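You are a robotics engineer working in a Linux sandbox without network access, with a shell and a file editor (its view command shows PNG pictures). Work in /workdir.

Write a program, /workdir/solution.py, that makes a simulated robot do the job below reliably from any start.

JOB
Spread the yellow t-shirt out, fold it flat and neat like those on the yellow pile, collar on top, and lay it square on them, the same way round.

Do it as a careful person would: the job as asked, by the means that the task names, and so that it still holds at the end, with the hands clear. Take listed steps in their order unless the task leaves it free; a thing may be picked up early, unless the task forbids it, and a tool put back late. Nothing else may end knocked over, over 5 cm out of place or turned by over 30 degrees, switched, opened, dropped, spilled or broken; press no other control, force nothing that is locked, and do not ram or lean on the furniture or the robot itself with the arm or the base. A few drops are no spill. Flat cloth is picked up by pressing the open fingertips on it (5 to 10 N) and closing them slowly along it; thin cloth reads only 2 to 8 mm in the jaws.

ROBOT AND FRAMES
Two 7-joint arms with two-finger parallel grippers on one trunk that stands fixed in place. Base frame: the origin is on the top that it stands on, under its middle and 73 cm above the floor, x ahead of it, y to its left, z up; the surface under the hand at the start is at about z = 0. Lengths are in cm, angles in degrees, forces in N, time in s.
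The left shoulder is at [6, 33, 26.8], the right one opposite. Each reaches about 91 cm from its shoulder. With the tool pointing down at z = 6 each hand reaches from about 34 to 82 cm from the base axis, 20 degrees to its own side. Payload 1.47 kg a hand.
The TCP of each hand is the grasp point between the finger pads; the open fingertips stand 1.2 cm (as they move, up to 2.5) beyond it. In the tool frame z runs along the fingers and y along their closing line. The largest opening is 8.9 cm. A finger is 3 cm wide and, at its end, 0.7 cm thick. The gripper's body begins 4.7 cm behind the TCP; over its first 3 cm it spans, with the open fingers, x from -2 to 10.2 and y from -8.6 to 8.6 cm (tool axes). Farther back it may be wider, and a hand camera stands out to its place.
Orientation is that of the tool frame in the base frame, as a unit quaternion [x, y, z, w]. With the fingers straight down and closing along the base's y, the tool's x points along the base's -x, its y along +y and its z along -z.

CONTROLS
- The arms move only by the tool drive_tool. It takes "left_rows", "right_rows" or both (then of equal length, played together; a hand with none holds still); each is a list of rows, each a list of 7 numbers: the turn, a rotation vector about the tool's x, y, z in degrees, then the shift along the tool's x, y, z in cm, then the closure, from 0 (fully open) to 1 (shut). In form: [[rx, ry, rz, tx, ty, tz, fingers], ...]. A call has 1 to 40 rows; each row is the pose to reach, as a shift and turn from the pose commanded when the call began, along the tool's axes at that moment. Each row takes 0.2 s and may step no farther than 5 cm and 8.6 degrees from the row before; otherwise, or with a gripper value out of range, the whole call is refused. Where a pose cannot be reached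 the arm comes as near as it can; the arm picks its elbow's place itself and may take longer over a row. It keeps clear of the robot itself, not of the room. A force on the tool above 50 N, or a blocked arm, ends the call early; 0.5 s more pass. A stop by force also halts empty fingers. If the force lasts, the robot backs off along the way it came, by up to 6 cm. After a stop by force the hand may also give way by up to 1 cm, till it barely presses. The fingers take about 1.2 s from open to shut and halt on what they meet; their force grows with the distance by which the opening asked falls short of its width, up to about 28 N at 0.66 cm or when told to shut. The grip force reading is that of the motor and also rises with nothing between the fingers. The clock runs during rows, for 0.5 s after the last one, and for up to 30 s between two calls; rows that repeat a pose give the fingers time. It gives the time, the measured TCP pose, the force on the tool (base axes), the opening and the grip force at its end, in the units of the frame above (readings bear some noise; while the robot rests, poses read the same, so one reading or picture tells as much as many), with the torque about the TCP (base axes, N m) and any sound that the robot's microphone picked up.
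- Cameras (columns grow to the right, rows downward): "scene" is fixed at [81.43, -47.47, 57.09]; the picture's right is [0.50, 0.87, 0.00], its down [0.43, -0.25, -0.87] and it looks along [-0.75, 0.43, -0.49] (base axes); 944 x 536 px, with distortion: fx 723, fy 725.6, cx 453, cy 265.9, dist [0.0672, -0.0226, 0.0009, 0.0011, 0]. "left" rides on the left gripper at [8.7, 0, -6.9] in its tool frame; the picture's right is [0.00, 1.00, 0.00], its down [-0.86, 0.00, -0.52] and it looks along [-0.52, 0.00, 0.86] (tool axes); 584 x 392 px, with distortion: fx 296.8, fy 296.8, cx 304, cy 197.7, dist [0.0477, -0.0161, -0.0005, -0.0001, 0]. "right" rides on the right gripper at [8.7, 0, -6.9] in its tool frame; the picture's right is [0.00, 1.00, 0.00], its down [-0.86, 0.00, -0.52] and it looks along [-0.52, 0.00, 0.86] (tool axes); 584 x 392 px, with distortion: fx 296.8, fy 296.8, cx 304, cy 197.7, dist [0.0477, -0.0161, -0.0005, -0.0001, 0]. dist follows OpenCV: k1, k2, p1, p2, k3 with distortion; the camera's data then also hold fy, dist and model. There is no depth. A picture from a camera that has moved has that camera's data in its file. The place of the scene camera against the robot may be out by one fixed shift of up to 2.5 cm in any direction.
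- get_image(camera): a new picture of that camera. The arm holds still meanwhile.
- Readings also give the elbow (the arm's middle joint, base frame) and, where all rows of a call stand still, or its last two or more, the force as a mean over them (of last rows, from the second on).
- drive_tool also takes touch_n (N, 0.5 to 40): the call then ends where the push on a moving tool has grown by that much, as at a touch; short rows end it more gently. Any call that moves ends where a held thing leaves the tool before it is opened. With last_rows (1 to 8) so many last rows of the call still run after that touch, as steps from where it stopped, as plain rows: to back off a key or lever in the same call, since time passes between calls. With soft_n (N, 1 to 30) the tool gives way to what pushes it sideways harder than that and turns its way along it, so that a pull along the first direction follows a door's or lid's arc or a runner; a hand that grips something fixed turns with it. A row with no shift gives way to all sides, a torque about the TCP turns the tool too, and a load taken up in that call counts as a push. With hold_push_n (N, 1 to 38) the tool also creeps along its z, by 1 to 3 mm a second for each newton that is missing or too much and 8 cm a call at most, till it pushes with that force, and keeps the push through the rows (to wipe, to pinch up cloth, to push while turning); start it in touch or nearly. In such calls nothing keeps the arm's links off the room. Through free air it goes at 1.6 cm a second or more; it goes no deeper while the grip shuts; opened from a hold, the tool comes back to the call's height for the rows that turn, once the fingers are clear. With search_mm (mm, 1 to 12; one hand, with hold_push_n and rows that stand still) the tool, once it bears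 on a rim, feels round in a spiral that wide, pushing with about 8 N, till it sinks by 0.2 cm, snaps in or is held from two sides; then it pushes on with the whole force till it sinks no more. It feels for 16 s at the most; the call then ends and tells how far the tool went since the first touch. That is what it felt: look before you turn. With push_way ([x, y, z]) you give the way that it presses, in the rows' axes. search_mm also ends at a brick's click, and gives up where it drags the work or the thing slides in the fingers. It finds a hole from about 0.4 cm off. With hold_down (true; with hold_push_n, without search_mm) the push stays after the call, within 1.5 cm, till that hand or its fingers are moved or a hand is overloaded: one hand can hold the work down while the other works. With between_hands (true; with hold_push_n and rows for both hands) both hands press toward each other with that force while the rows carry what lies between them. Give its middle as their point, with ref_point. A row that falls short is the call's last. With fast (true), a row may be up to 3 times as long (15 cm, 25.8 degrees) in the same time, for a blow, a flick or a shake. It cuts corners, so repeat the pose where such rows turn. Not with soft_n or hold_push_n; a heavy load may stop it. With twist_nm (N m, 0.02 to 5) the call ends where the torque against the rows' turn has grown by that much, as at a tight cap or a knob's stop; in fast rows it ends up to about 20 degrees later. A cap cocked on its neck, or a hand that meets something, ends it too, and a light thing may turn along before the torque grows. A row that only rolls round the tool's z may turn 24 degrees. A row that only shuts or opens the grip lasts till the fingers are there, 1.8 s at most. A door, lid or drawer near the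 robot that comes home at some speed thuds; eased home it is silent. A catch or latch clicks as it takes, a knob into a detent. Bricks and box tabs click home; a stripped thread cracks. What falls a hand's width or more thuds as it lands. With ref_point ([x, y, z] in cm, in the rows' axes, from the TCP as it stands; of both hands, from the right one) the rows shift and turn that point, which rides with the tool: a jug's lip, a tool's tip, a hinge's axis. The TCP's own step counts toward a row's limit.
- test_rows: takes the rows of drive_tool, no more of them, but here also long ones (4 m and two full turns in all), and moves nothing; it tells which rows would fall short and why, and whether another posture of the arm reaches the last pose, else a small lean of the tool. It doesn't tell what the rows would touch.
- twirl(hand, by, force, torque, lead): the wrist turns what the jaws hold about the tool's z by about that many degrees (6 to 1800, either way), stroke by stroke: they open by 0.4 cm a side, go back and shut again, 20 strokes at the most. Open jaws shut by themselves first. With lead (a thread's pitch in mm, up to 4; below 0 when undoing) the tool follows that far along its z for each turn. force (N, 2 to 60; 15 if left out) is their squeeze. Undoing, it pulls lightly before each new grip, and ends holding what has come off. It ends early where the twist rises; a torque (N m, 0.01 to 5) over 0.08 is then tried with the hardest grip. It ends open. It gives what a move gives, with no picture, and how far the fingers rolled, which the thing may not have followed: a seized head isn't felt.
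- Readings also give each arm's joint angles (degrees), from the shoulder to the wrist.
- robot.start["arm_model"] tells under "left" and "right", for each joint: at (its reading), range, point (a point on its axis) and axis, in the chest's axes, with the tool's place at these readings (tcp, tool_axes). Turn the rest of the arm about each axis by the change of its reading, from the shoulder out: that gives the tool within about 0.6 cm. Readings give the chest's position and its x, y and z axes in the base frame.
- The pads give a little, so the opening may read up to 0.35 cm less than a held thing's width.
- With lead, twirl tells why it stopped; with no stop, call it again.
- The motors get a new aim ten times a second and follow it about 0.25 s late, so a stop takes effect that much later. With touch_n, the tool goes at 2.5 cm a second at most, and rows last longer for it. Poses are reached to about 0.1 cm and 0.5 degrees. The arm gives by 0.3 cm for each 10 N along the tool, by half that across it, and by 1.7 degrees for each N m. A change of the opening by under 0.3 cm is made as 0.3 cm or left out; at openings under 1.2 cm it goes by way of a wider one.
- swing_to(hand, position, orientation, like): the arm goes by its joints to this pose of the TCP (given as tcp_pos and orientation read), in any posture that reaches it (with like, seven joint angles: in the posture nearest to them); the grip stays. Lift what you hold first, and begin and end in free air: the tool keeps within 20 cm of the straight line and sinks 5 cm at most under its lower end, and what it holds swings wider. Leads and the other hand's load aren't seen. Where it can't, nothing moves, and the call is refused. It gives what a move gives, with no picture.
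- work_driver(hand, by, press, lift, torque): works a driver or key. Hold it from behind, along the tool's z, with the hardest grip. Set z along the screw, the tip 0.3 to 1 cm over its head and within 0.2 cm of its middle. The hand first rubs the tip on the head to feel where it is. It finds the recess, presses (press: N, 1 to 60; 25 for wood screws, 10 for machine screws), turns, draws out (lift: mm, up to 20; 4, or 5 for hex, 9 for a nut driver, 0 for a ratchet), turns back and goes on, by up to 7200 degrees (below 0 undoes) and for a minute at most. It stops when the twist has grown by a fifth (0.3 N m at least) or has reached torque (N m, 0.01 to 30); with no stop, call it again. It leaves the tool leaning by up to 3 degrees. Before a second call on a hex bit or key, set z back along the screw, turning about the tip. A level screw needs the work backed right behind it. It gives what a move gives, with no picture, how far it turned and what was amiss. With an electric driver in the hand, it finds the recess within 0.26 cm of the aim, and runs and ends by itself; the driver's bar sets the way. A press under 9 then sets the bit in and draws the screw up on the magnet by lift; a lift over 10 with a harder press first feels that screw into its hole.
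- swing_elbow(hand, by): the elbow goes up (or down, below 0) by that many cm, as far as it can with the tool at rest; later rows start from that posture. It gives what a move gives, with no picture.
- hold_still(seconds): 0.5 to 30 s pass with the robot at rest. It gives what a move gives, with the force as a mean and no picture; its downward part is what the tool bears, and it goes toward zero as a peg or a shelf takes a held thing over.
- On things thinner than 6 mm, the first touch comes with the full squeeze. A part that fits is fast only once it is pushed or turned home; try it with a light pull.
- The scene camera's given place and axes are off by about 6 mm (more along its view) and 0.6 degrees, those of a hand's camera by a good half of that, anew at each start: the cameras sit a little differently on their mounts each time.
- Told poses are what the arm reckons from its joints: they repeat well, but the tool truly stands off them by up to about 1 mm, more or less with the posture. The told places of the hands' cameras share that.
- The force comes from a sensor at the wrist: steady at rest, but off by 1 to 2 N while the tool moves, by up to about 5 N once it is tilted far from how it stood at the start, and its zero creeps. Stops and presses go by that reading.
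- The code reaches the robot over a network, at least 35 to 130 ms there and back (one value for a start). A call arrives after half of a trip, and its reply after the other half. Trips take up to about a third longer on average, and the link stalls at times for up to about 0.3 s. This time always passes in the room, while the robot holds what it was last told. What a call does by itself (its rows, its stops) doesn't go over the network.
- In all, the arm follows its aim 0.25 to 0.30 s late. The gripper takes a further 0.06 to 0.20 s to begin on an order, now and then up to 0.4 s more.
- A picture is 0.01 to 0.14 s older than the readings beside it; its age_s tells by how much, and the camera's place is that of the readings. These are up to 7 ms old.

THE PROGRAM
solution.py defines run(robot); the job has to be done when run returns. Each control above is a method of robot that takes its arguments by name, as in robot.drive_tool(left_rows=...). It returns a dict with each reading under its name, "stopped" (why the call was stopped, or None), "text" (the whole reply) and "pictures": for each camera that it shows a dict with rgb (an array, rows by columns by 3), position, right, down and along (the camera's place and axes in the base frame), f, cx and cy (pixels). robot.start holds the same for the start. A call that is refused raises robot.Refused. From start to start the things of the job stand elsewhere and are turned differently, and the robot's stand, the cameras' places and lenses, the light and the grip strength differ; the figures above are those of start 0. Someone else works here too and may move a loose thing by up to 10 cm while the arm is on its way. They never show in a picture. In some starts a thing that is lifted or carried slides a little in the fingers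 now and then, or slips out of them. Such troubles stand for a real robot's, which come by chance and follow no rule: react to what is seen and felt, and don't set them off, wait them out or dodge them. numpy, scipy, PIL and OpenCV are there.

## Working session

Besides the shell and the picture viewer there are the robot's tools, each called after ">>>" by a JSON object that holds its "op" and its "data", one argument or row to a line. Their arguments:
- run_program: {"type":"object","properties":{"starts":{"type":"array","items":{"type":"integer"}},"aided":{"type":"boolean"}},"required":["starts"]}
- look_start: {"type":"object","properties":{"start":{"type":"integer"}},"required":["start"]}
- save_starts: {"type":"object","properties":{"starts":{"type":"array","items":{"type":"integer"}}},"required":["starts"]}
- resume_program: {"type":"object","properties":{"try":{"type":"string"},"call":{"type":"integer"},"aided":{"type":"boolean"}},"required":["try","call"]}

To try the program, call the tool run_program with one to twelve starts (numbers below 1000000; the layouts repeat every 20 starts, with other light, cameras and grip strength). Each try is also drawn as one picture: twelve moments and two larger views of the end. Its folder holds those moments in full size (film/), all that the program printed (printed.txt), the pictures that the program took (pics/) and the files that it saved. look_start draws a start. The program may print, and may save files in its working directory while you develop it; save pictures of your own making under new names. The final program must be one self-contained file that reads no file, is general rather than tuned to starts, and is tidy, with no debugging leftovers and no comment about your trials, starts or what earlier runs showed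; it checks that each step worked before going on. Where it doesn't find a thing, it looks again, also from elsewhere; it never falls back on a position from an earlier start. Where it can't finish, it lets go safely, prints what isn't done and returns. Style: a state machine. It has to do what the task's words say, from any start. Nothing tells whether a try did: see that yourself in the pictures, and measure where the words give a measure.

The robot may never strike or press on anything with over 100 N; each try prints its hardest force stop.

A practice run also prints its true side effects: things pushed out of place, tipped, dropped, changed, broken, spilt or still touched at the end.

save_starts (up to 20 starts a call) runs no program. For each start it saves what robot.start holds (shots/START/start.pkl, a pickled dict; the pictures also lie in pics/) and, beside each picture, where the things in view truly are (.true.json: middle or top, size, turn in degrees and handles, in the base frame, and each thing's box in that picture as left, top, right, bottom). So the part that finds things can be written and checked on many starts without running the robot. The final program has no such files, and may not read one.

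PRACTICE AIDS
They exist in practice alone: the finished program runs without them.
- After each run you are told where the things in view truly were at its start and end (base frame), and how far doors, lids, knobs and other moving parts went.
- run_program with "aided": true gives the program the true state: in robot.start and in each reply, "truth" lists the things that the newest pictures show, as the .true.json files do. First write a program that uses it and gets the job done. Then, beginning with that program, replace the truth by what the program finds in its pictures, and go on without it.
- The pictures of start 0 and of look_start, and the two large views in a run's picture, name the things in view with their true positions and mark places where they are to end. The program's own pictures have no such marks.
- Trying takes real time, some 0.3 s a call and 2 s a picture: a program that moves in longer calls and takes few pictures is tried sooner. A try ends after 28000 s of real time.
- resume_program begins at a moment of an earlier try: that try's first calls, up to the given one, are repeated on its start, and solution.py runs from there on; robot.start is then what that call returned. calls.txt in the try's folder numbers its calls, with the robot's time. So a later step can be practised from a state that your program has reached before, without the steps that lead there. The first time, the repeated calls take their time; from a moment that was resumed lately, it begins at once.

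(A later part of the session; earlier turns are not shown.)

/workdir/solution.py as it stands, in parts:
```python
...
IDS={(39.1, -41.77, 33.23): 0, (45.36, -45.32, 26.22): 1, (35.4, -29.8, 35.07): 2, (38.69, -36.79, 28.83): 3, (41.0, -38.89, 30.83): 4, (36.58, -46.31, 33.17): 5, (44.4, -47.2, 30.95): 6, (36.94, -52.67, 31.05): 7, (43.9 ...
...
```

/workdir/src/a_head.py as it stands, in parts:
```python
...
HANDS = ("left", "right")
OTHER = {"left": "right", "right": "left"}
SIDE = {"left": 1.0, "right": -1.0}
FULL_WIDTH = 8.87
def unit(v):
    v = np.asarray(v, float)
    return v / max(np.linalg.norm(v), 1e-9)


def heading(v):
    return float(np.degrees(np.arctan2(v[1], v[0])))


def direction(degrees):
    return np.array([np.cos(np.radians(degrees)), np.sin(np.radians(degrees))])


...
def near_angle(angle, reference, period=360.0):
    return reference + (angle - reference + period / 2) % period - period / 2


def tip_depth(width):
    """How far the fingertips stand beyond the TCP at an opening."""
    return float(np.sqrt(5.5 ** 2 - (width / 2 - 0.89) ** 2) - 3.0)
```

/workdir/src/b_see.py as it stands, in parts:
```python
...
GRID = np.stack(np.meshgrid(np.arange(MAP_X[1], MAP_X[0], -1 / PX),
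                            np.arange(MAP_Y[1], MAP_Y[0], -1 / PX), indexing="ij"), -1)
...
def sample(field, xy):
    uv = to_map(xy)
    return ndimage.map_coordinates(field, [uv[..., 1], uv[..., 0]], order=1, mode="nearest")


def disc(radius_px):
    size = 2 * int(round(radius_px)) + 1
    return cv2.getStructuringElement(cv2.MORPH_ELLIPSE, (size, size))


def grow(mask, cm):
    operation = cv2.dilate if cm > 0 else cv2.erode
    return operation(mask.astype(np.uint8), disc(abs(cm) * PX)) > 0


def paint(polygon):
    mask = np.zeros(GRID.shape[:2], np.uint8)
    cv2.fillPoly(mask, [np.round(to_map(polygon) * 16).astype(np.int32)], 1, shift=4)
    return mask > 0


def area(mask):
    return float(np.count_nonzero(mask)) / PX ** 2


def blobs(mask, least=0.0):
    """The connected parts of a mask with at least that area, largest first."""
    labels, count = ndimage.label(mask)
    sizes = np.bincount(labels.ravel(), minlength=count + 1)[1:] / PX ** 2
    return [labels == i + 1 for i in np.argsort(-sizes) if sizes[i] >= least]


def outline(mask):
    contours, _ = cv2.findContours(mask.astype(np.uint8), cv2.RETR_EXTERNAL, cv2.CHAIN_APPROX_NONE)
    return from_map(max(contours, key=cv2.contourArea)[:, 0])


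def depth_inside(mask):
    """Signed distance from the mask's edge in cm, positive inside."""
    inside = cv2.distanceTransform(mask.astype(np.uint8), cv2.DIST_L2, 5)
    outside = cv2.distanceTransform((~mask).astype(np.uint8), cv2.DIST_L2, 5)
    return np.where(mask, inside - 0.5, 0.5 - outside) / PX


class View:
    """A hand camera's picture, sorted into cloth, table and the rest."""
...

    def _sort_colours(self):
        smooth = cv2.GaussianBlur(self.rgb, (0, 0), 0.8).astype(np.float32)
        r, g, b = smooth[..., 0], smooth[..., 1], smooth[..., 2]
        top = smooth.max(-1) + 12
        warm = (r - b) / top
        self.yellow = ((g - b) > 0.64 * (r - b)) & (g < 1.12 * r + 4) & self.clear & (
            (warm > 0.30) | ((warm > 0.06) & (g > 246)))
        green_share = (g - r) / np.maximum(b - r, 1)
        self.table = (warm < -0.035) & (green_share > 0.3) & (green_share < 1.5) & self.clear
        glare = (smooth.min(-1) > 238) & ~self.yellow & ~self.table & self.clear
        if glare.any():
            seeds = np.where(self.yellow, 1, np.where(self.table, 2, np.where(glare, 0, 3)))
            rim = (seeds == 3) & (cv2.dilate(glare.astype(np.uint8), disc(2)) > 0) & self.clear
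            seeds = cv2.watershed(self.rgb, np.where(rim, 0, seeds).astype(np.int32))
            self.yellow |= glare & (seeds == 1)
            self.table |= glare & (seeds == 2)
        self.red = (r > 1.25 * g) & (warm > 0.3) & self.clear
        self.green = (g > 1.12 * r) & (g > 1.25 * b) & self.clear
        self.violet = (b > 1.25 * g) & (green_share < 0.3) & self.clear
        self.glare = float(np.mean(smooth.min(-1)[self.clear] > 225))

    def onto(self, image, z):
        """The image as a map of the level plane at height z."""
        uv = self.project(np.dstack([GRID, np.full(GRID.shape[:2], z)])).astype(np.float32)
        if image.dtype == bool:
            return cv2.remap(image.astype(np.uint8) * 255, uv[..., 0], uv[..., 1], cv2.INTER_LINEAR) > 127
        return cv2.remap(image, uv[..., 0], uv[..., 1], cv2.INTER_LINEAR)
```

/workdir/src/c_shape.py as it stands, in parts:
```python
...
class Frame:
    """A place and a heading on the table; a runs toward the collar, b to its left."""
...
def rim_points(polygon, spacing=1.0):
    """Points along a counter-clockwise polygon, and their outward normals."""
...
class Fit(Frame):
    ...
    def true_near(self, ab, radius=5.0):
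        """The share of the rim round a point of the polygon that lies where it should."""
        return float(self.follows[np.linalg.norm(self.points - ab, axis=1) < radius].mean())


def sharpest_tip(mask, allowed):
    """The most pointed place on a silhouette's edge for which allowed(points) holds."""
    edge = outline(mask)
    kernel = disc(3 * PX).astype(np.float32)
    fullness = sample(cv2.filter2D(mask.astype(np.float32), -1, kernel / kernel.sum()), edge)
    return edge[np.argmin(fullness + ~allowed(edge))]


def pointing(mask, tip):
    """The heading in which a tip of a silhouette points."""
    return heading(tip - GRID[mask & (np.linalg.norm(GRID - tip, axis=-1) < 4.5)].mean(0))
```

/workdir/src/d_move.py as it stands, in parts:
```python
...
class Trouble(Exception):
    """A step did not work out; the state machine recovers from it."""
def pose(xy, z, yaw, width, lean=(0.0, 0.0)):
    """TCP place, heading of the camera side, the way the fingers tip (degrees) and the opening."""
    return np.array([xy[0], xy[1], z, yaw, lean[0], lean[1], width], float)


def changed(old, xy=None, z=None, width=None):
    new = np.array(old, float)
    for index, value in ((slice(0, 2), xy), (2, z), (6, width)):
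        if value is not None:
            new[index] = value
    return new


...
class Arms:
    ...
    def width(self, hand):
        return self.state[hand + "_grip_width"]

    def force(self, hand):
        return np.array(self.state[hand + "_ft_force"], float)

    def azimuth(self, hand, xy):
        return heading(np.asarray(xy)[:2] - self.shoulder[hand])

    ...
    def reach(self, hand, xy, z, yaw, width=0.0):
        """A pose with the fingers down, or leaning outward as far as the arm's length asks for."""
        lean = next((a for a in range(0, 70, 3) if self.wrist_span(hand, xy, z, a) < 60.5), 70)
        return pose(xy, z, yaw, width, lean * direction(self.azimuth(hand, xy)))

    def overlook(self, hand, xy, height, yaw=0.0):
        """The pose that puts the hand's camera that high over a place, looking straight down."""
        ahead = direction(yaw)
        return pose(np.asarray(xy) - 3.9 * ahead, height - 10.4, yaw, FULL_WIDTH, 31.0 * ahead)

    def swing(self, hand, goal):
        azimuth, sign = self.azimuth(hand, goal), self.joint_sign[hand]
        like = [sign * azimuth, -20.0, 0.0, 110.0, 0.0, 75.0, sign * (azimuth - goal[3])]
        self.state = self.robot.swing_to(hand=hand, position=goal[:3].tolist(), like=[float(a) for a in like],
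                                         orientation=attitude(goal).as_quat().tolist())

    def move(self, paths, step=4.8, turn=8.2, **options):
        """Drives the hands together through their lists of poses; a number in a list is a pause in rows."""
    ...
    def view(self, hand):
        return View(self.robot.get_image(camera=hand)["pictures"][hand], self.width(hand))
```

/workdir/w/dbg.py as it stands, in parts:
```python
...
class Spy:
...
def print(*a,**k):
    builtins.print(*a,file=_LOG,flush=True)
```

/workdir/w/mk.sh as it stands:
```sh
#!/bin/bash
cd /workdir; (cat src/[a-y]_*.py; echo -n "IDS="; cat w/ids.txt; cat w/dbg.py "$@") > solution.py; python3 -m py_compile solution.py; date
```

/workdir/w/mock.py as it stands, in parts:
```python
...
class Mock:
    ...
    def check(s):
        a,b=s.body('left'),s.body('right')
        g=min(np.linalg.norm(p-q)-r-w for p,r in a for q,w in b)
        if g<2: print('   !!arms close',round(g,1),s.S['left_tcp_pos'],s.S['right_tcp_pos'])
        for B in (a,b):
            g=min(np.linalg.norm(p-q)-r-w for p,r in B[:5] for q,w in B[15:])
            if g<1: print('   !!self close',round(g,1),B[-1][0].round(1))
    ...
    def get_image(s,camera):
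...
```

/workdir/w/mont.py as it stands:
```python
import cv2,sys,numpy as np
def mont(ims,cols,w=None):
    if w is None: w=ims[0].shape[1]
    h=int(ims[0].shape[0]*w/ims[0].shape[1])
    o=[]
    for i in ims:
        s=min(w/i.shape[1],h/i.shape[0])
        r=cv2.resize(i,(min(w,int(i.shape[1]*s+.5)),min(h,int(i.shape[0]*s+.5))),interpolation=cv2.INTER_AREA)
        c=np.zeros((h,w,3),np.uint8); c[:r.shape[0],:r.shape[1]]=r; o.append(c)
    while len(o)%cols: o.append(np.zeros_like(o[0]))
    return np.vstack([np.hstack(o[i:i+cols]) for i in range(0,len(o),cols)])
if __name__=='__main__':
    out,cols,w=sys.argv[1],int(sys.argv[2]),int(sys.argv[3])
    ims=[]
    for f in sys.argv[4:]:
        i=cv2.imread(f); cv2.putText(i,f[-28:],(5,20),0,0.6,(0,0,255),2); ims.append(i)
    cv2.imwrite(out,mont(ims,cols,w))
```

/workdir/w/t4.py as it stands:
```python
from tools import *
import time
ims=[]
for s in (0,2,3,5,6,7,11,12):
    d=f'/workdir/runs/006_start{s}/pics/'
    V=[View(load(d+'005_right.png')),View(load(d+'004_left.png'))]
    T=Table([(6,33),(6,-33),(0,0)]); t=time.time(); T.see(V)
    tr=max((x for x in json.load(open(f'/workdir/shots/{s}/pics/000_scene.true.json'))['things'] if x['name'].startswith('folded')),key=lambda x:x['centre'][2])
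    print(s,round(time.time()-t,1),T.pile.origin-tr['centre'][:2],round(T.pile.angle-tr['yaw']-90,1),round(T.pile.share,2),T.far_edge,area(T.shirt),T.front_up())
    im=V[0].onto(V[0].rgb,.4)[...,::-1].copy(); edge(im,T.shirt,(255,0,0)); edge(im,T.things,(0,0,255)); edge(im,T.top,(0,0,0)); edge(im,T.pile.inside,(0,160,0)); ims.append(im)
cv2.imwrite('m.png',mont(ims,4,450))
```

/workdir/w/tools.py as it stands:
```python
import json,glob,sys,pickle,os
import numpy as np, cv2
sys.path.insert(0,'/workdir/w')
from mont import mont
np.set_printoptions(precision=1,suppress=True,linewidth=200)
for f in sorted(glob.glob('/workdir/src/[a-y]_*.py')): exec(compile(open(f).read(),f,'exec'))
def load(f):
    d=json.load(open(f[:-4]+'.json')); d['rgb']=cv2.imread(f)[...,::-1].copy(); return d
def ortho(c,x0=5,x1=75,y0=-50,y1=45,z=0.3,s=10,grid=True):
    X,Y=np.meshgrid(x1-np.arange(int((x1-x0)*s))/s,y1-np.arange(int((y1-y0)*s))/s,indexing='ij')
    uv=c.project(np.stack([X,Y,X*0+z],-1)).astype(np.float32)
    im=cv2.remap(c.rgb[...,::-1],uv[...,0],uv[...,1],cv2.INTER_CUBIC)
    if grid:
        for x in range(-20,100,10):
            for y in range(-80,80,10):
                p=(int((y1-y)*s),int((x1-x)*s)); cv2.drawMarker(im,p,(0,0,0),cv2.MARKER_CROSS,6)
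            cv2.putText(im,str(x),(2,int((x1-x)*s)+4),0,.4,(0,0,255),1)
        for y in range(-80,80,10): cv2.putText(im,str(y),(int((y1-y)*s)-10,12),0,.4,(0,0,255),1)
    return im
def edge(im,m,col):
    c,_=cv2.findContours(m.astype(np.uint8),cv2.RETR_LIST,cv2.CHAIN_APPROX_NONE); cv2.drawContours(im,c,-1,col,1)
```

View /workdir/w/m.png

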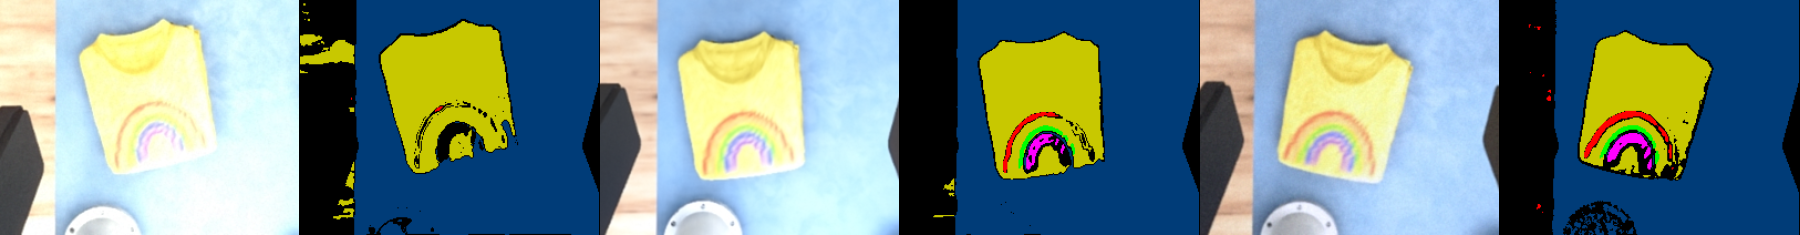

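```bash
cd /workdir; python3 - <<'E'
s=open('src/b_see.py').read()
a=s.index("        self.red = "); b=s.index("    def onto(")
s=s[:a]+'''        self.red = (r - g > 16) & (r - g > 0.52 * (r - b)) & (r - b > 30) & self.clear
        self.green = (g - r > 9) & (g - b > 16) & self.clear
        self.violet = (b - g > 12) & (green_share < 0.25) & self.clear
        self.glare = cv2.GaussianBlur((smooth.min(-1) > 215).astype(np.float32), (0, 0), 8)

'''+s[b:]
s=s.rstrip()+'''


class Map:
    """Several views of a level plane, each part from the view that shows it best."""

    def __init__(self, views, z):
        costs = [np.linalg.norm(GRID - view.place[:2], axis=-1) / (view.place[2] - z)
                 + 1.5 * view.onto(view.glare, z) + 99 * ~view.onto(view.clear, z) for view in views]
        best = np.argmin(costs, axis=0)
        self.seen, self.bare, self.yellow, self.red, self.green, self.violet = (
            np.choose(best, [view.onto(getattr(view, name), z) for view in views])
            for name in ("clear", "table", "yellow", "red", "green", "violet"))
        self.solid = grow(grow(self.seen & ~self.bare, -0.25), 0.25)

    def shows_print(self, mask):
        """Whether the rainbow shows on a piece of cloth."""
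        inner = grow(mask, -1.0)
        return sum(area(colour & inner) > 2.0 for colour in (self.red, self.green, self.violet)) >= 2


'''
open('src/b_see.py','w').write(s)
E
cat > src/e_table.py <<'E'
# ---------------------------------------------------------------- the table

class Table:
    """What lies on the table, as seen from above by the hands' cameras."""

    def __init__(self, robot_feet):
        self.feet = np.any([np.linalg.norm(GRID - foot, axis=-1) < 7.5 for foot in robot_feet], axis=0)
        self.top = self.things = self.pile = self.shirt = self.map = None

    def see(self, views, z=0.4):
        self.map = Map(views, z)
        if self.top is None:
            self._find_top(Map(views, 0.0).bare)
        solid = self.map.solid & grow(self.top, -0.7) & ~self.feet
        if self.pile is None:
            self._find_pile(solid, Map(views, PILE_TOP))
        parts = blobs(ndimage.binary_fill_holes(solid) & ~grow(self.things, 0.5), 2.0)
        self.shirt = max(parts, key=lambda part: area(part & self.map.yellow), default=None)
        if self.shirt is None or area(self.shirt & self.map.yellow) < 80:
            raise Trouble("the t-shirt is not in view")
        self.things = np.any(blobs(solid & (self.things | ~grow(self.shirt, 1.5)) & ~self.shirt, 4.0), axis=0)
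        on_pile = grow(paint(self.pile.at(PACKET)), 1.0)
        self.room_to_pile = -depth_inside(on_pile)
        self.room_to_things = -depth_inside((self.things & ~grow(on_pile, 4.0)) | self.feet)

    def _find_top(self, bare):
        parts = blobs(grow(bare, -0.75), 1000.0)
        if not parts:
            raise Trouble("the table is not in view")
        self.top = paint(cv2.convexHull(outline(grow(parts[0], 0.75)).astype(np.float32))[:, 0])
        self.room_to_edge = depth_inside(self.top)
        self.far_edge = float(GRID[..., 0][self.top & (np.abs(GRID[..., 1]) < 5)].max())

    def _find_pile(self, solid, raised):
        parts = [part for part in blobs(solid, 100.0) if area(part & self.map.yellow) > 0.4 * area(part)]
        fits = [(fit_packet(raised, GRID[part].mean(0)), part) for part in parts]
        fits = [(fit, part) for fit, part in fits if fit and fit.share > 0.55]
        if not fits:
            raise Trouble("the yellow pile is not in view")
        self.pile, self.things = max(fits, key=lambda pair: pair[0].share)

    def room(self, xy, pile_margin=0.0, edge_margin=0.0):
        return np.minimum(np.minimum(sample(self.room_to_things, xy), sample(self.room_to_pile, xy) - pile_margin),
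                          sample(self.room_to_edge, xy) - edge_margin)

    def best_place(self, worth, angles):
        """The frame on the table that is worth most; worth(at, angle) rates all places at once."""
        places = GRID[::4, ::4][self.top[::4, ::4]]
        best = []
        for angle in angles:
            axes = Frame((0, 0), angle).axes
            values = worth(lambda ab: places[:, None] + np.atleast_2d(ab) @ axes, angle)
            best.append((values.max(), *places[np.argmax(values)], angle))
        _, x, y, angle = max(best)
        return Frame((x, y), angle)


def cloth_near(seen, place):
    """The silhouette of the yellow cloth that lies nearest to a place."""
    cloth = seen.solid & grow(grow(grow(seen.yellow, -0.5), 5.0), -3.5)
    parts = blobs(grow(grow(ndimage.binary_fill_holes(cloth), -0.5), 0.5), 60.0)
    return min(parts, key=lambda part: np.linalg.norm(GRID[part] - place, axis=1).min(), default=None)


def fit_packet(seen, place):
    """The pose of a folded shirt with its print up; the print lies toward the fold."""
    mask = cloth_near(seen, place)
    if mask is None or not seen.shows_print(mask):
        return None
    rainbow = (seen.red | seen.green | seen.violet) & grow(mask, -1.0)
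    return Fit(mask, PACKET, heading(GRID[mask].mean(0) - GRID[rainbow].mean(0)) + np.arange(-40, 41, 4))


E
cd w; sed -i 's/T.front_up()/T.map.shows_print(T.shirt)/' t4.py; python3 t4.py
```

```text
0 3.4 [0.1 0. ] 0.6 0.97 72.25 327.8125 False
2 3.3 [-0.2  0.2] 1.0 0.99 71.5 330.4375 False
3 3.1 [-0.2 -0. ] 0.1 0.99 72.0 318.5 False
5 3.1 [-0.   0.2] 1.2 0.95 71.75 320.875 False
6 3.4 [ 0.4 -0.5] 0.2 0.96 71.75 324.625 False
7 3.2 [0.3 0.2] 0.7 0.96 72.0 307.4375 False
11 3.3 [0.1 0.5] 0.6 0.92 71.75 325.4375 FalseTraceback (most recent call last):
  File "/workdir/w/t4.py", line 7, in <module>
    T=Table([(6,33),(6,-33),(0,0)]); t=time.time(); T.see(V)
                                                    ~~~~~^^^
  File "/workdir/src/e_table.py", line 16, in see
    self._find_pile(solid, Map(views, PILE_TOP))
    ~~~~~~~~~~~~~~~^^^^^^^^^^^^^^^^^^^^^^^^^^^^^
  File "/workdir/src/e_table.py", line 39, in _find_pile
    raise Trouble("the yellow pile is not in view")
tools.Trouble: the yellow pile is not in view
```

View /workdir/w/m.png

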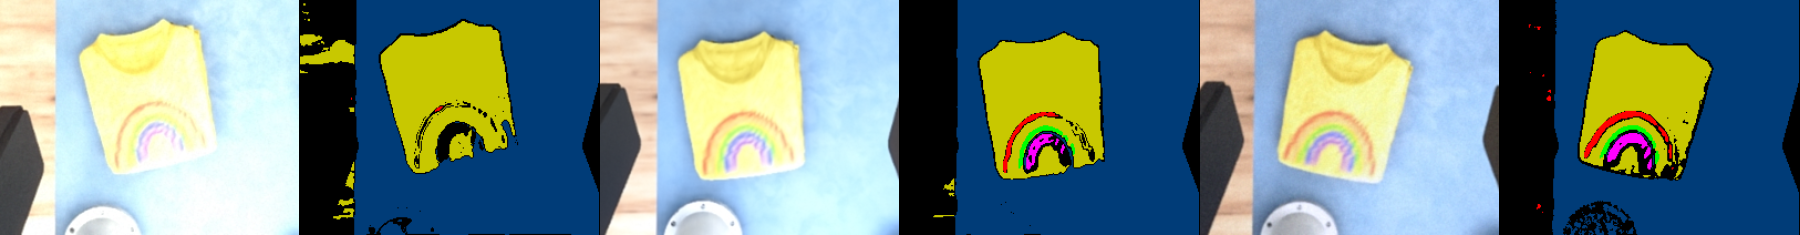

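```bash
cd /workdir/w; cat >> tools.py <<'E'
def classes(M):
    c=np.zeros(GRID.shape[:2]+(3,),np.uint8); c[M.seen]=90
    for m,col in ((M.bare,(120,60,0)),(M.yellow,(0,200,200)),(M.red,(0,0,255)),(M.green,(0,255,0)),(M.violet,(255,0,255))): c[m]=col
    return c
E
cat > t5.py <<'E'
from tools import *
d='/workdir/runs/006_start12/pics/'
V=[View(load(d+'005_right.png')),View(load(d+'004_left.png'))]
M=Map(V,4); m=cloth_near(M,(30,25)); print([area(c&grow(m,-1)) for c in (M.red,M.green,M.violet)])
c=classes(M); edge(c,m,(255,255,255))
cv2.imwrite('m.png',mont([cv2.resize(i[140:300,60:220],None,fx=2,fy=2,interpolation=0) for i in [v.onto(v.rgb,4)[...,::-1] for v in V]+[c]],3))
E
python3 t5.py
```

```text
[0.125, 3.0625, 1.9375]
```

View /workdir/w/m.png

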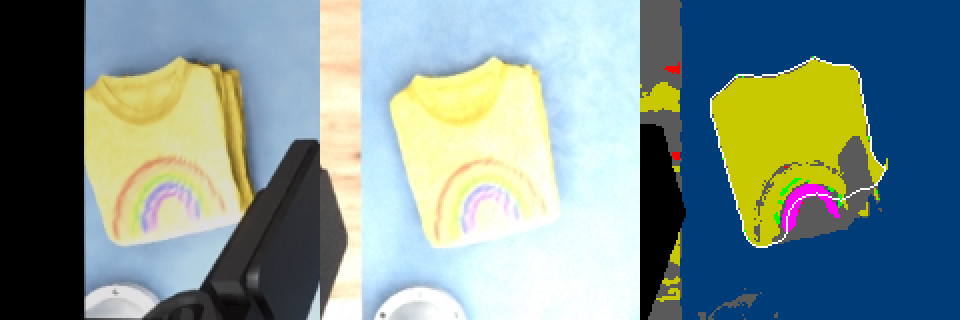

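```bash
cd /workdir; python3 - <<'E'
s=open('src/b_see.py').read()
a=s.index("    def _sort_colours"); b=s.index("    def onto(")
s=s[:a]+'''    def _sort_colours(self):
        smooth = cv2.GaussianBlur(self.rgb, (0, 0), 0.8).astype(np.float32)
        r, g, b = smooth[..., 0], smooth[..., 1], smooth[..., 2]
        warm = (r - b) / (smooth.max(-1) + 12)
        green_share = (g - r) / np.maximum(b - r, 1)
        self.yellow = ((g - b > 0.64 * (r - b)) & (g < 1.12 * r + 4) & self.clear
                       & (warm > np.interp(g, [205, 240], [0.3, 0.06])))
        self.table = (warm < -0.035) & (green_share > 0.3) & (green_share < 1.5) & self.clear
        self.red = (r - g > 16) & (r - g > 0.52 * (r - b)) & (r - b > 30) & self.clear
        self.green = (g - r > 9) & (g - b > 16) & self.clear
        self.violet = (b - g > 12) & (green_share < 0.25) & self.clear
        self.glare = cv2.GaussianBlur((smooth.min(-1) > 215).astype(np.float32), (0, 0), 8)
        white = (smooth.min(-1) > 236) & ~self.yellow & ~self.table & self.clear
        if white.any():
            blueness = np.clip(100 + 4 * (b - r), 0, 255).astype(np.uint8)
            sure_table = cv2.morphologyEx(self.table.astype(np.uint8), cv2.MORPH_OPEN, disc(4)) > 0
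            seeds = np.where(self.yellow, 1, np.where(sure_table, 2, 0)).astype(np.int32)
            seeds = cv2.watershed(np.dstack([blueness] * 3), seeds)
            self.yellow |= white & (seeds == 1)
            self.table |= white & (seeds == 2)

'''+s[b:]
open('src/b_see.py','w').write(s)
s=open('src/e_table.py').read()
a=s.index("def cloth_near")
s=s[:a].rstrip()+'''

    def cloth_near(self, seen, place):
        """The silhouette of the yellow cloth that lies nearest to a place."""
        cloth = grow(grow(seen.solid & grow(self.top, -1.2) & ~self.feet, 0.75), -0.75)
        parts = [part for part in blobs(grow(grow(ndimage.binary_fill_holes(cloth), -0.5), 0.5), 60.0)
                 if area(part & seen.yellow) > 0.4 * area(part)]
        return min(parts, key=lambda part: np.linalg.norm(GRID[part] - place, axis=1).min(), default=None)

    def fit_packet(self, seen, place):
        """The pose of a folded shirt with its print up; the print lies toward the fold."""
        mask = self.cloth_near(seen, place)
        if mask is None or not seen.shows_print(mask):
            return None
        rainbow = (seen.red | seen.green | seen.violet) & grow(mask, -1.0)
        return Fit(mask, PACKET, heading(GRID[mask].mean(0) - GRID[rainbow].mean(0)) + np.arange(-40, 41, 4))


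'''
s=s.replace("fits = [(fit_packet(","fits = [(self.fit_packet(")
open('src/e_table.py','w').write(s)
E
cd w; rm m.png; python3 t4.py
```

```text
0 3.1 [0.1 0.1] 0.9 0.99 72.25 327.8125 False
2 3.0 [-0.2  0.2] 0.8 0.99 71.5 330.4375 False
3 2.9 [-0.2  0. ] -0.1 1.0 72.0 318.5 False
5 3.0 [-0.   0.1] 1.1 1.0 71.75 320.875 False
6 3.0 [ 0.4 -0.4] 0.4 0.91 71.75 324.625 False
7 3.0 [0.3 0.1] 0.4 0.99 72.0 307.4375 False
11 3.2 [0.  0.6] 0.2 1.0 71.75 325.4375 False
12 3.2 [-0.3  0.1] 0.1 0.97 71.75 313.9375 False
```

View /workdir/w/m.png

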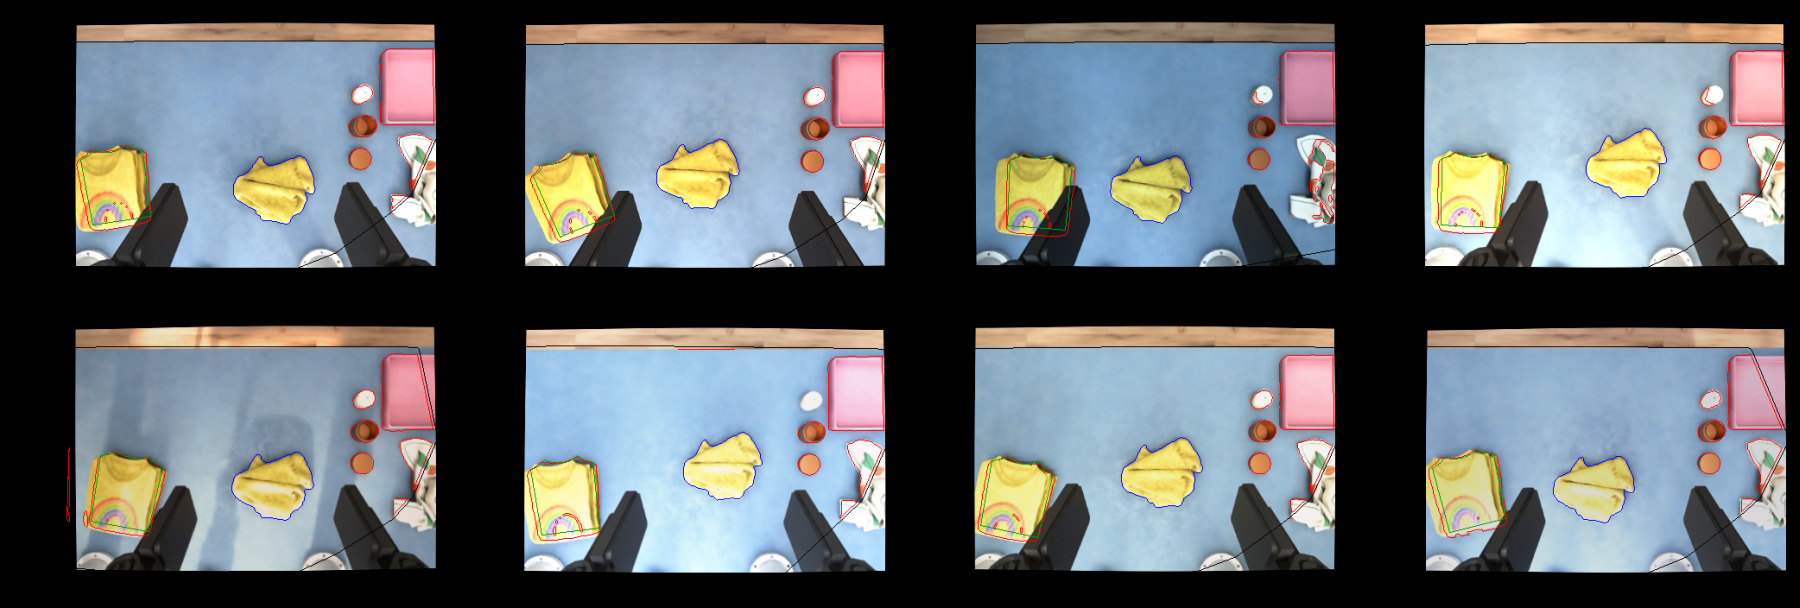

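```bash
cd /workdir; python3 - <<'E'
s=open('src/b_see.py').read()
s=s.replace('''        white = (smooth''','''        tint = np.clip(-400 * warm, 0, 255).astype(np.uint8)
        self.pale = (tint < 0.55 * cv2.medianBlur(tint, 81)) & self.clear
        white = (smooth''')
s=s.replace("self.seen, self.bare, self.yellow,","self.seen, self.bare, self.pale, self.yellow,").replace('("clear", "table", "yellow"','("clear", "table", "pale", "yellow"')
open('src/b_see.py','w').write(s)
s=open('src/e_table.py').read()
s=s.replace('''        on_pile = grow(''','''        for part in blobs(grow(grow(self.map.pale & self.top, -1.25), 1.25), 10.0):
            if area(part) < 60 and not (part & grow(self.shirt, 1.0)).any():
                self.things |= part
        on_pile = grow(''')
s=s.replace("solid = self.map.solid & grow(self.top, -0.7) & ~self.feet","solid = self.map.solid & grow(self.top, -0.75) & ~self.feet")
s=s.replace('''        self.things = np.any(blobs(solid & (self.things | ~grow(self.shirt, 1.5)) & ~self.shirt, 4.0), axis=0)
''','''        self.things = grow(grow(solid & (self.things | ~grow(self.shirt, 1.5)) & ~self.shirt, -0.5), 0.5)
''')
open('src/e_table.py','w').write(s)
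E
cat > src/f_cloth.py <<'E'
# ---------------------------------------------------------------- handling cloth

QUICK = dict(step=11.0, turn=21.0, fast=True)
PINCH_WIDTH = 4.0
LAYER = 0.15


class Hands(Arms):
    """The arms' ways with cloth."""

    def go(self, paths, **options):
        if not self.move(paths, **options):
            raise Trouble("a move was cut short: " + str(self.state["stopped"] or "out of reach"))

    def survey_pose(self, hand):
        return self.overlook(hand, (31, 26 if hand == "left" else -8), 66)

    def waiting_pose(self, hand):
        return self.reach(hand, (36, 52 * SIDE[hand]), 36, 20 * SIDE[hand], FULL_WIDTH)

    def raised(self, hand, z=14.0):
        now = self.now(hand)
        return changed(now, z=max(z, now[2]))

    def camera_side(self, hand, stations):
        """The half turns to add to the headings at these (place, heading) stations, to spare the wrist."""
        def strain(offset):
            twists = [angle + offset - self.azimuth(hand, xy) for xy, angle in stations]
            return max(10 * (abs(t) - 150) for t in twists + [150]) + np.mean(np.abs(np.subtract(twists, 55 * SIDE[hand])))
        return min((-360, -180, 0, 180, 360), key=strain)

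    def pinch(self, spots, floor=0.0, layers=1):
        """Presses the open fingertips on the cloth at each hand's (place, yaw) and shuts them."""
        down = {h: pose(xy, floor + tip_depth(PINCH_WIDTH) + LAYER * layers - 0.2, yaw, PINCH_WIDTH)
                for h, (xy, yaw) in spots.items()}
        self.go({h: [self.raised(h), changed(p, z=floor + 12)] for h, p in down.items()}, **QUICK)
        rest = {h: self.force(h)[2] for h in down}
        self.go({h: [changed(p, z=p[2] + 1.5), p, 1] for h, p in down.items()})
        for _ in range(3):
            error = {h: self.force(h)[2] - rest[h] - 7.5 for h in down}
            if max(map(abs, error.values())) < 5.5:
                break
            self.go({h: [changed(self.now(h), z=self.now(h)[2] + np.clip(e / 33, -0.35, 0.8)), 1]
                     for h, e in error.items()})
        self.go({h: changed(self.now(h), width=0.0) for h in down})
        self.check_hold(down)

    def check_hold(self, hands):
        for hand in hands:
            if self.width(hand) < 0.08:
                raise Trouble(f"the {hand} hand holds no cloth")

    def span(self):
        return float(np.linalg.norm(self.now("left")[:3] - self.now("right")[:3]))

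    def stretch(self, most):
        """Draws the hands apart till the cloth is taut, and returns the span that leaves it just slack."""
        left, right = self.now("left"), self.now("right")
        shift = unit(left[:2] - right[:2]) * max(most - self.span(), 1.0) / 2
        self.move({"left": changed(left, xy=left[:2] + shift), "right": changed(right, xy=right[:2] - shift)},
                  step=0.4, touch_n=3.5)
        self.check_hold(HANDS)
        return self.span() - 0.8

    def let_go(self, hands, width=PINCH_WIDTH):
        opened = {h: changed(self.now(h), width=width) for h in hands}
        self.go(opened)
        self.go({h: changed(p, z=p[2] + 9) for h, p in opened.items()})


E
cat > w/e5.py <<'E'
class Job:
    def __init__(self,robot):
        self.hands=Hands(robot); self.table=Table([*self.hands.shoulder.values(),(0,0)])
    def look(self):
        H,T=self.hands,self.table
        H.go({h:[H.raised(h),H.survey_pose(h)] for h in HANDS},**QUICK)
        T.see([H.view(h) for h in HANDS])
        self.fit=F=Fit(T.shirt,SHIRT)
        print('LOOK',F.origin.round(1),round(F.angle),'share',round(F.share,2),'area',round(area(T.shirt)/SHIRT_AREA,2),'print',T.map.shows_print(T.shirt))
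    def trail(self,h):
        H,T=self.hands,self.table; o=OTHER[h]; s=SIDE[h]
        tip=sharpest_tip(T.shirt,lambda p:np.linalg.norm(p-H.shoulder[h],axis=1)<72); out=pointing(T.shirt,tip)
        spot=tip-2.0*direction(out)
        H.go({o:H.waiting_pose(o)},**QUICK)
        H.pinch({h:(spot,out+H.camera_side(h,[(spot,out)]))})
        x=T.far_edge-13
        ys=np.arange(0,34)*s; ye=ys[np.argmax(np.cumprod(T.room(np.c_[ys*0+x,ys])>9)*np.abs(ys))]
        end=np.array([x,ye]); start=np.array([x-16,np.clip(ye-s*48,-20,20)])
        top=H.reach(h,start,52,s*30); low=H.reach(h,end,11,s*80)
        H.go({h:[H.raised(h),top,2,low]}); H.check_hold([h])
        H.go({o:H.overlook(o,(x-22,ye-s*42),48)},**QUICK)
        M=Map([H.view(o)],0.5); m=T.cloth_near(M,end-[6,s*25])
        ol=outline(m&grow(M.yellow,1)); tip=ol[np.argmax(np.linalg.norm(ol-end,axis=1))]; out=pointing(m,tip); print('tail',tip,out,end)
        spot=tip-2.3*direction(out)
        out=near_angle(out,-s*90)
        off=H.camera_side(o,[(spot,out),((30,-s*20),-s*90)])
        H.pinch({o:(spot,out+off)})
        return {h:s*90,o:-s*90+off}
    def pair(self,frame,span,z,yaws):
        H=self.hands
        return {h:H.reach(h,frame.at([0,SIDE[h]*span/2]),z,yaws[h]+frame.angle) for h in HANDS}
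    def lay_across(self,yaws):
        H,T=self.hands,self.table
        span=H.span()-2
        mid=(H.now('left')[:2]+H.now('right')[:2])/2
        f=Frame((T.far_edge-36,np.clip(mid[1],-8,4)),0)
        a=self.pair(f,span,42,yaws)
        H.go({h:[H.raised(h,10),a[h],1] for h in HANDS})
        span=H.stretch(56); print('span',span)
        box=rim_points(np.array([[2,-span/2-3],[2,span/2+3],[-24,span/2+2],[-30,span/2-10],[-30,10-span/2],[-24,-span/2-2]]),3)[0]
        g=T.best_place(lambda at,ang:np.minimum(T.room(at(box),-2,1).min(1),4)-0.02*abs(ang)-0.03*np.abs(at([0,0])[:,0,1]),range(-15,16,5))
        print('place',g.origin,g.angle,T.room(g.at(box)).min())
        s=Frame((max(g.origin[0]-42,24),np.clip(g.origin[1],-6,3)),0)
        a=self.pair(s,span,33,yaws); b=self.pair(g,span,3.2,yaws)
        H.go({h:[a[h],1,b[h]] for h in HANDS}); H.check_hold(HANDS); H.let_go(HANDS)
    def work_place(self):
        H,T=self.hands,self.table
        rim=rim_points(SHIRT,2.0)[0]
        def worth(at,ang):
            near=np.linalg.norm(at([-20.4,-14.5])[:,0]-H.shoulder['right'],axis=-1)
            return np.minimum(T.room(at(rim),-1,-1).min(1),3.5)+0.6*np.minimum(near-21,0)-0.02*abs(ang)+0.03*np.minimum(at([0,0])[:,0,1],0)
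        return T.best_place(worth,range(-10,21,5))
    def corner(self,ab,out):
        F,T=self.fit,self.table
        d=direction(F.angle+out); guess=F.at(ab); ol=outline(T.shirt); ol=ol[np.linalg.norm(ol-guess,axis=1)<7]
        if not len(ol): raise Trouble('no corner')
        return ol[np.argmax(ol@d)]
    def hem_lay(self,style):
        H,T,F=self.hands,self.table,self.fit
        tips=[self.corner([-22,s*HALF_WIDTH],s*135) for s in (1,-1)]; print('hem',tips,[round(F.true_near([-22,s*HALF_WIDTH]),2) for s in (1,-1)])
        if np.linalg.norm(tips[0]-tips[1])<22: raise Trouble('no hem')
        outs=[pointing(T.shirt,t) for t in tips]
        order=sorted((0,1),key=lambda i:H.azimuth('left',tips[i])-H.azimuth('left',tips[1-i])+H.azimuth('right',tips[i])-H.azimuth('right',tips[1-i]),reverse=True)
        g=self.work_place(); print('work',g.origin,g.angle,T.room(g.at(SHIRT)).min())
        line=heading(tips[order[0]]-tips[order[1]])-90
        spots,yaws={}, {}
        for h,i in zip(HANDS,order):
            s=SIDE[h]
            if style=='edge' and F.true_near([-22,(1-2*i)*HALF_WIDTH])>0.8:
                spot=tips[i]+np.array([2.3,-(1-2*i)*2.0])@F.axes; out=line+s*90; fin=s*90
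            else:
                out=near_angle(outs[i],line+s*90); spot=tips[i]-2.4*direction(out); fin=s*(135 if style=='corner' else 90)
            off=H.camera_side(h,[(spot,out),(g.at([-20,s*14.5]),g.angle+fin)])
            spots[h]=(spot,out+off); yaws[h]=fin+off
        H.pinch(spots)
        span=min(H.span()-1,26)
        top=Frame((min(g.origin[0]+8,52),g.origin[1]+3),g.angle)
        a=self.pair(top,span,50,yaws)
        H.go({h:[H.raised(h,10),a[h],1] for h in HANDS})
        span=H.stretch(34); print('span',span); H.robot.get_image(camera='scene')
        a=self.pair(Frame(g.at([VAR['drag']+20,0]),g.angle),span,VAR['z'],yaws); a0=self.pair(Frame(g.at([22,0]),g.angle),span,47,yaws)
        b=self.pair(Frame(g.at([-20.3,0]),g.angle),span,3.0,yaws)
        H.go({h:[a0[h],a[h],1,b[h]] for h in HANDS}); H.check_hold(HANDS); H.let_go(HANDS)
def run(robot):
    global VAR
    robot=Spy(robot); sid=IDS[tuple(robot.start['right_tcp_pos'])]; VAR=VARS[sid]; print('start',sid,VAR)
    J=Job(robot); H=J.hands
    for h in HANDS: H.swing(h,H.survey_pose(h))
    try:
        J.look(); print('pile',J.table.pile.origin,J.table.pile.angle,J.table.far_edge)
        J.lay_across(J.trail(VAR['first'])); J.look()
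        if J.fit.share>0.25:
            J.hem_lay(VAR['style']); J.look()
    except Trouble as e: print('TROUBLE',e)
V=lambda f,s,d,z:dict(first=f,style=s,drag=d,z=z)
VARS={0:V('right','corner',10,36),1:V('left','corner',10,36),2:V('right','edge',10,36),3:V('left','edge',10,36),4:V('right','corner',5,42),5:V('left','corner',5,42),8:V('right','edge',5,42),10:V('left','edge',5,42),14:V('right','corner',10,36),15:V('left','corner',10,36)}
E
cd w; python3 t4.py >/dev/null; ./mk.sh w/e5.py; tail -12 mock.py
```

```text
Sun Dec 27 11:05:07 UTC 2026
            T={t['name']:t for t in s.things[::-1]}; cx,cy,_=T['gift candle']['centre']
            fill([(cx-66,cy-36),(cx+16,cy-36),(cx+16,cy+84),(cx-66,cy+84)],0,(110,150,200))
            for n in('gift candle','gift candle tin','candle tin lid'):
                fill([np.array(T[n]['centre'][:2])+3*np.array([np.cos(a),np.sin(a)]) for a in np.arange(0,6.2,.5)],1,(200,110,60))
            p=T['folded yellow t-shirt']; a=np.radians(p['yaw']+90); u=np.array([np.cos(a),np.sin(a)]); w=np.array([-u[1],u[0]])
            fill([np.array(p['centre'][:2])+i*11*u+j*9*w for i,j in((1,1),(1,-1),(-1,-1),(-1,1))],4,(225,195,70))
            for P in (s.hook(s) if s.hook else [np.array(T['yellow t-shirt']['corners'])[:,:2]]): fill(P,.4,(225,195,70))
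            d['rgb']=im
        o=s.out(); o['pictures']={camera:d}; return o
if __name__=='__main__':
    G={}; exec(compile(open('/workdir/solution.py').read(),'solution.py','exec'),G)
    for sid in map(int,sys.argv[1:]): G['run'](Mock(sid))
```

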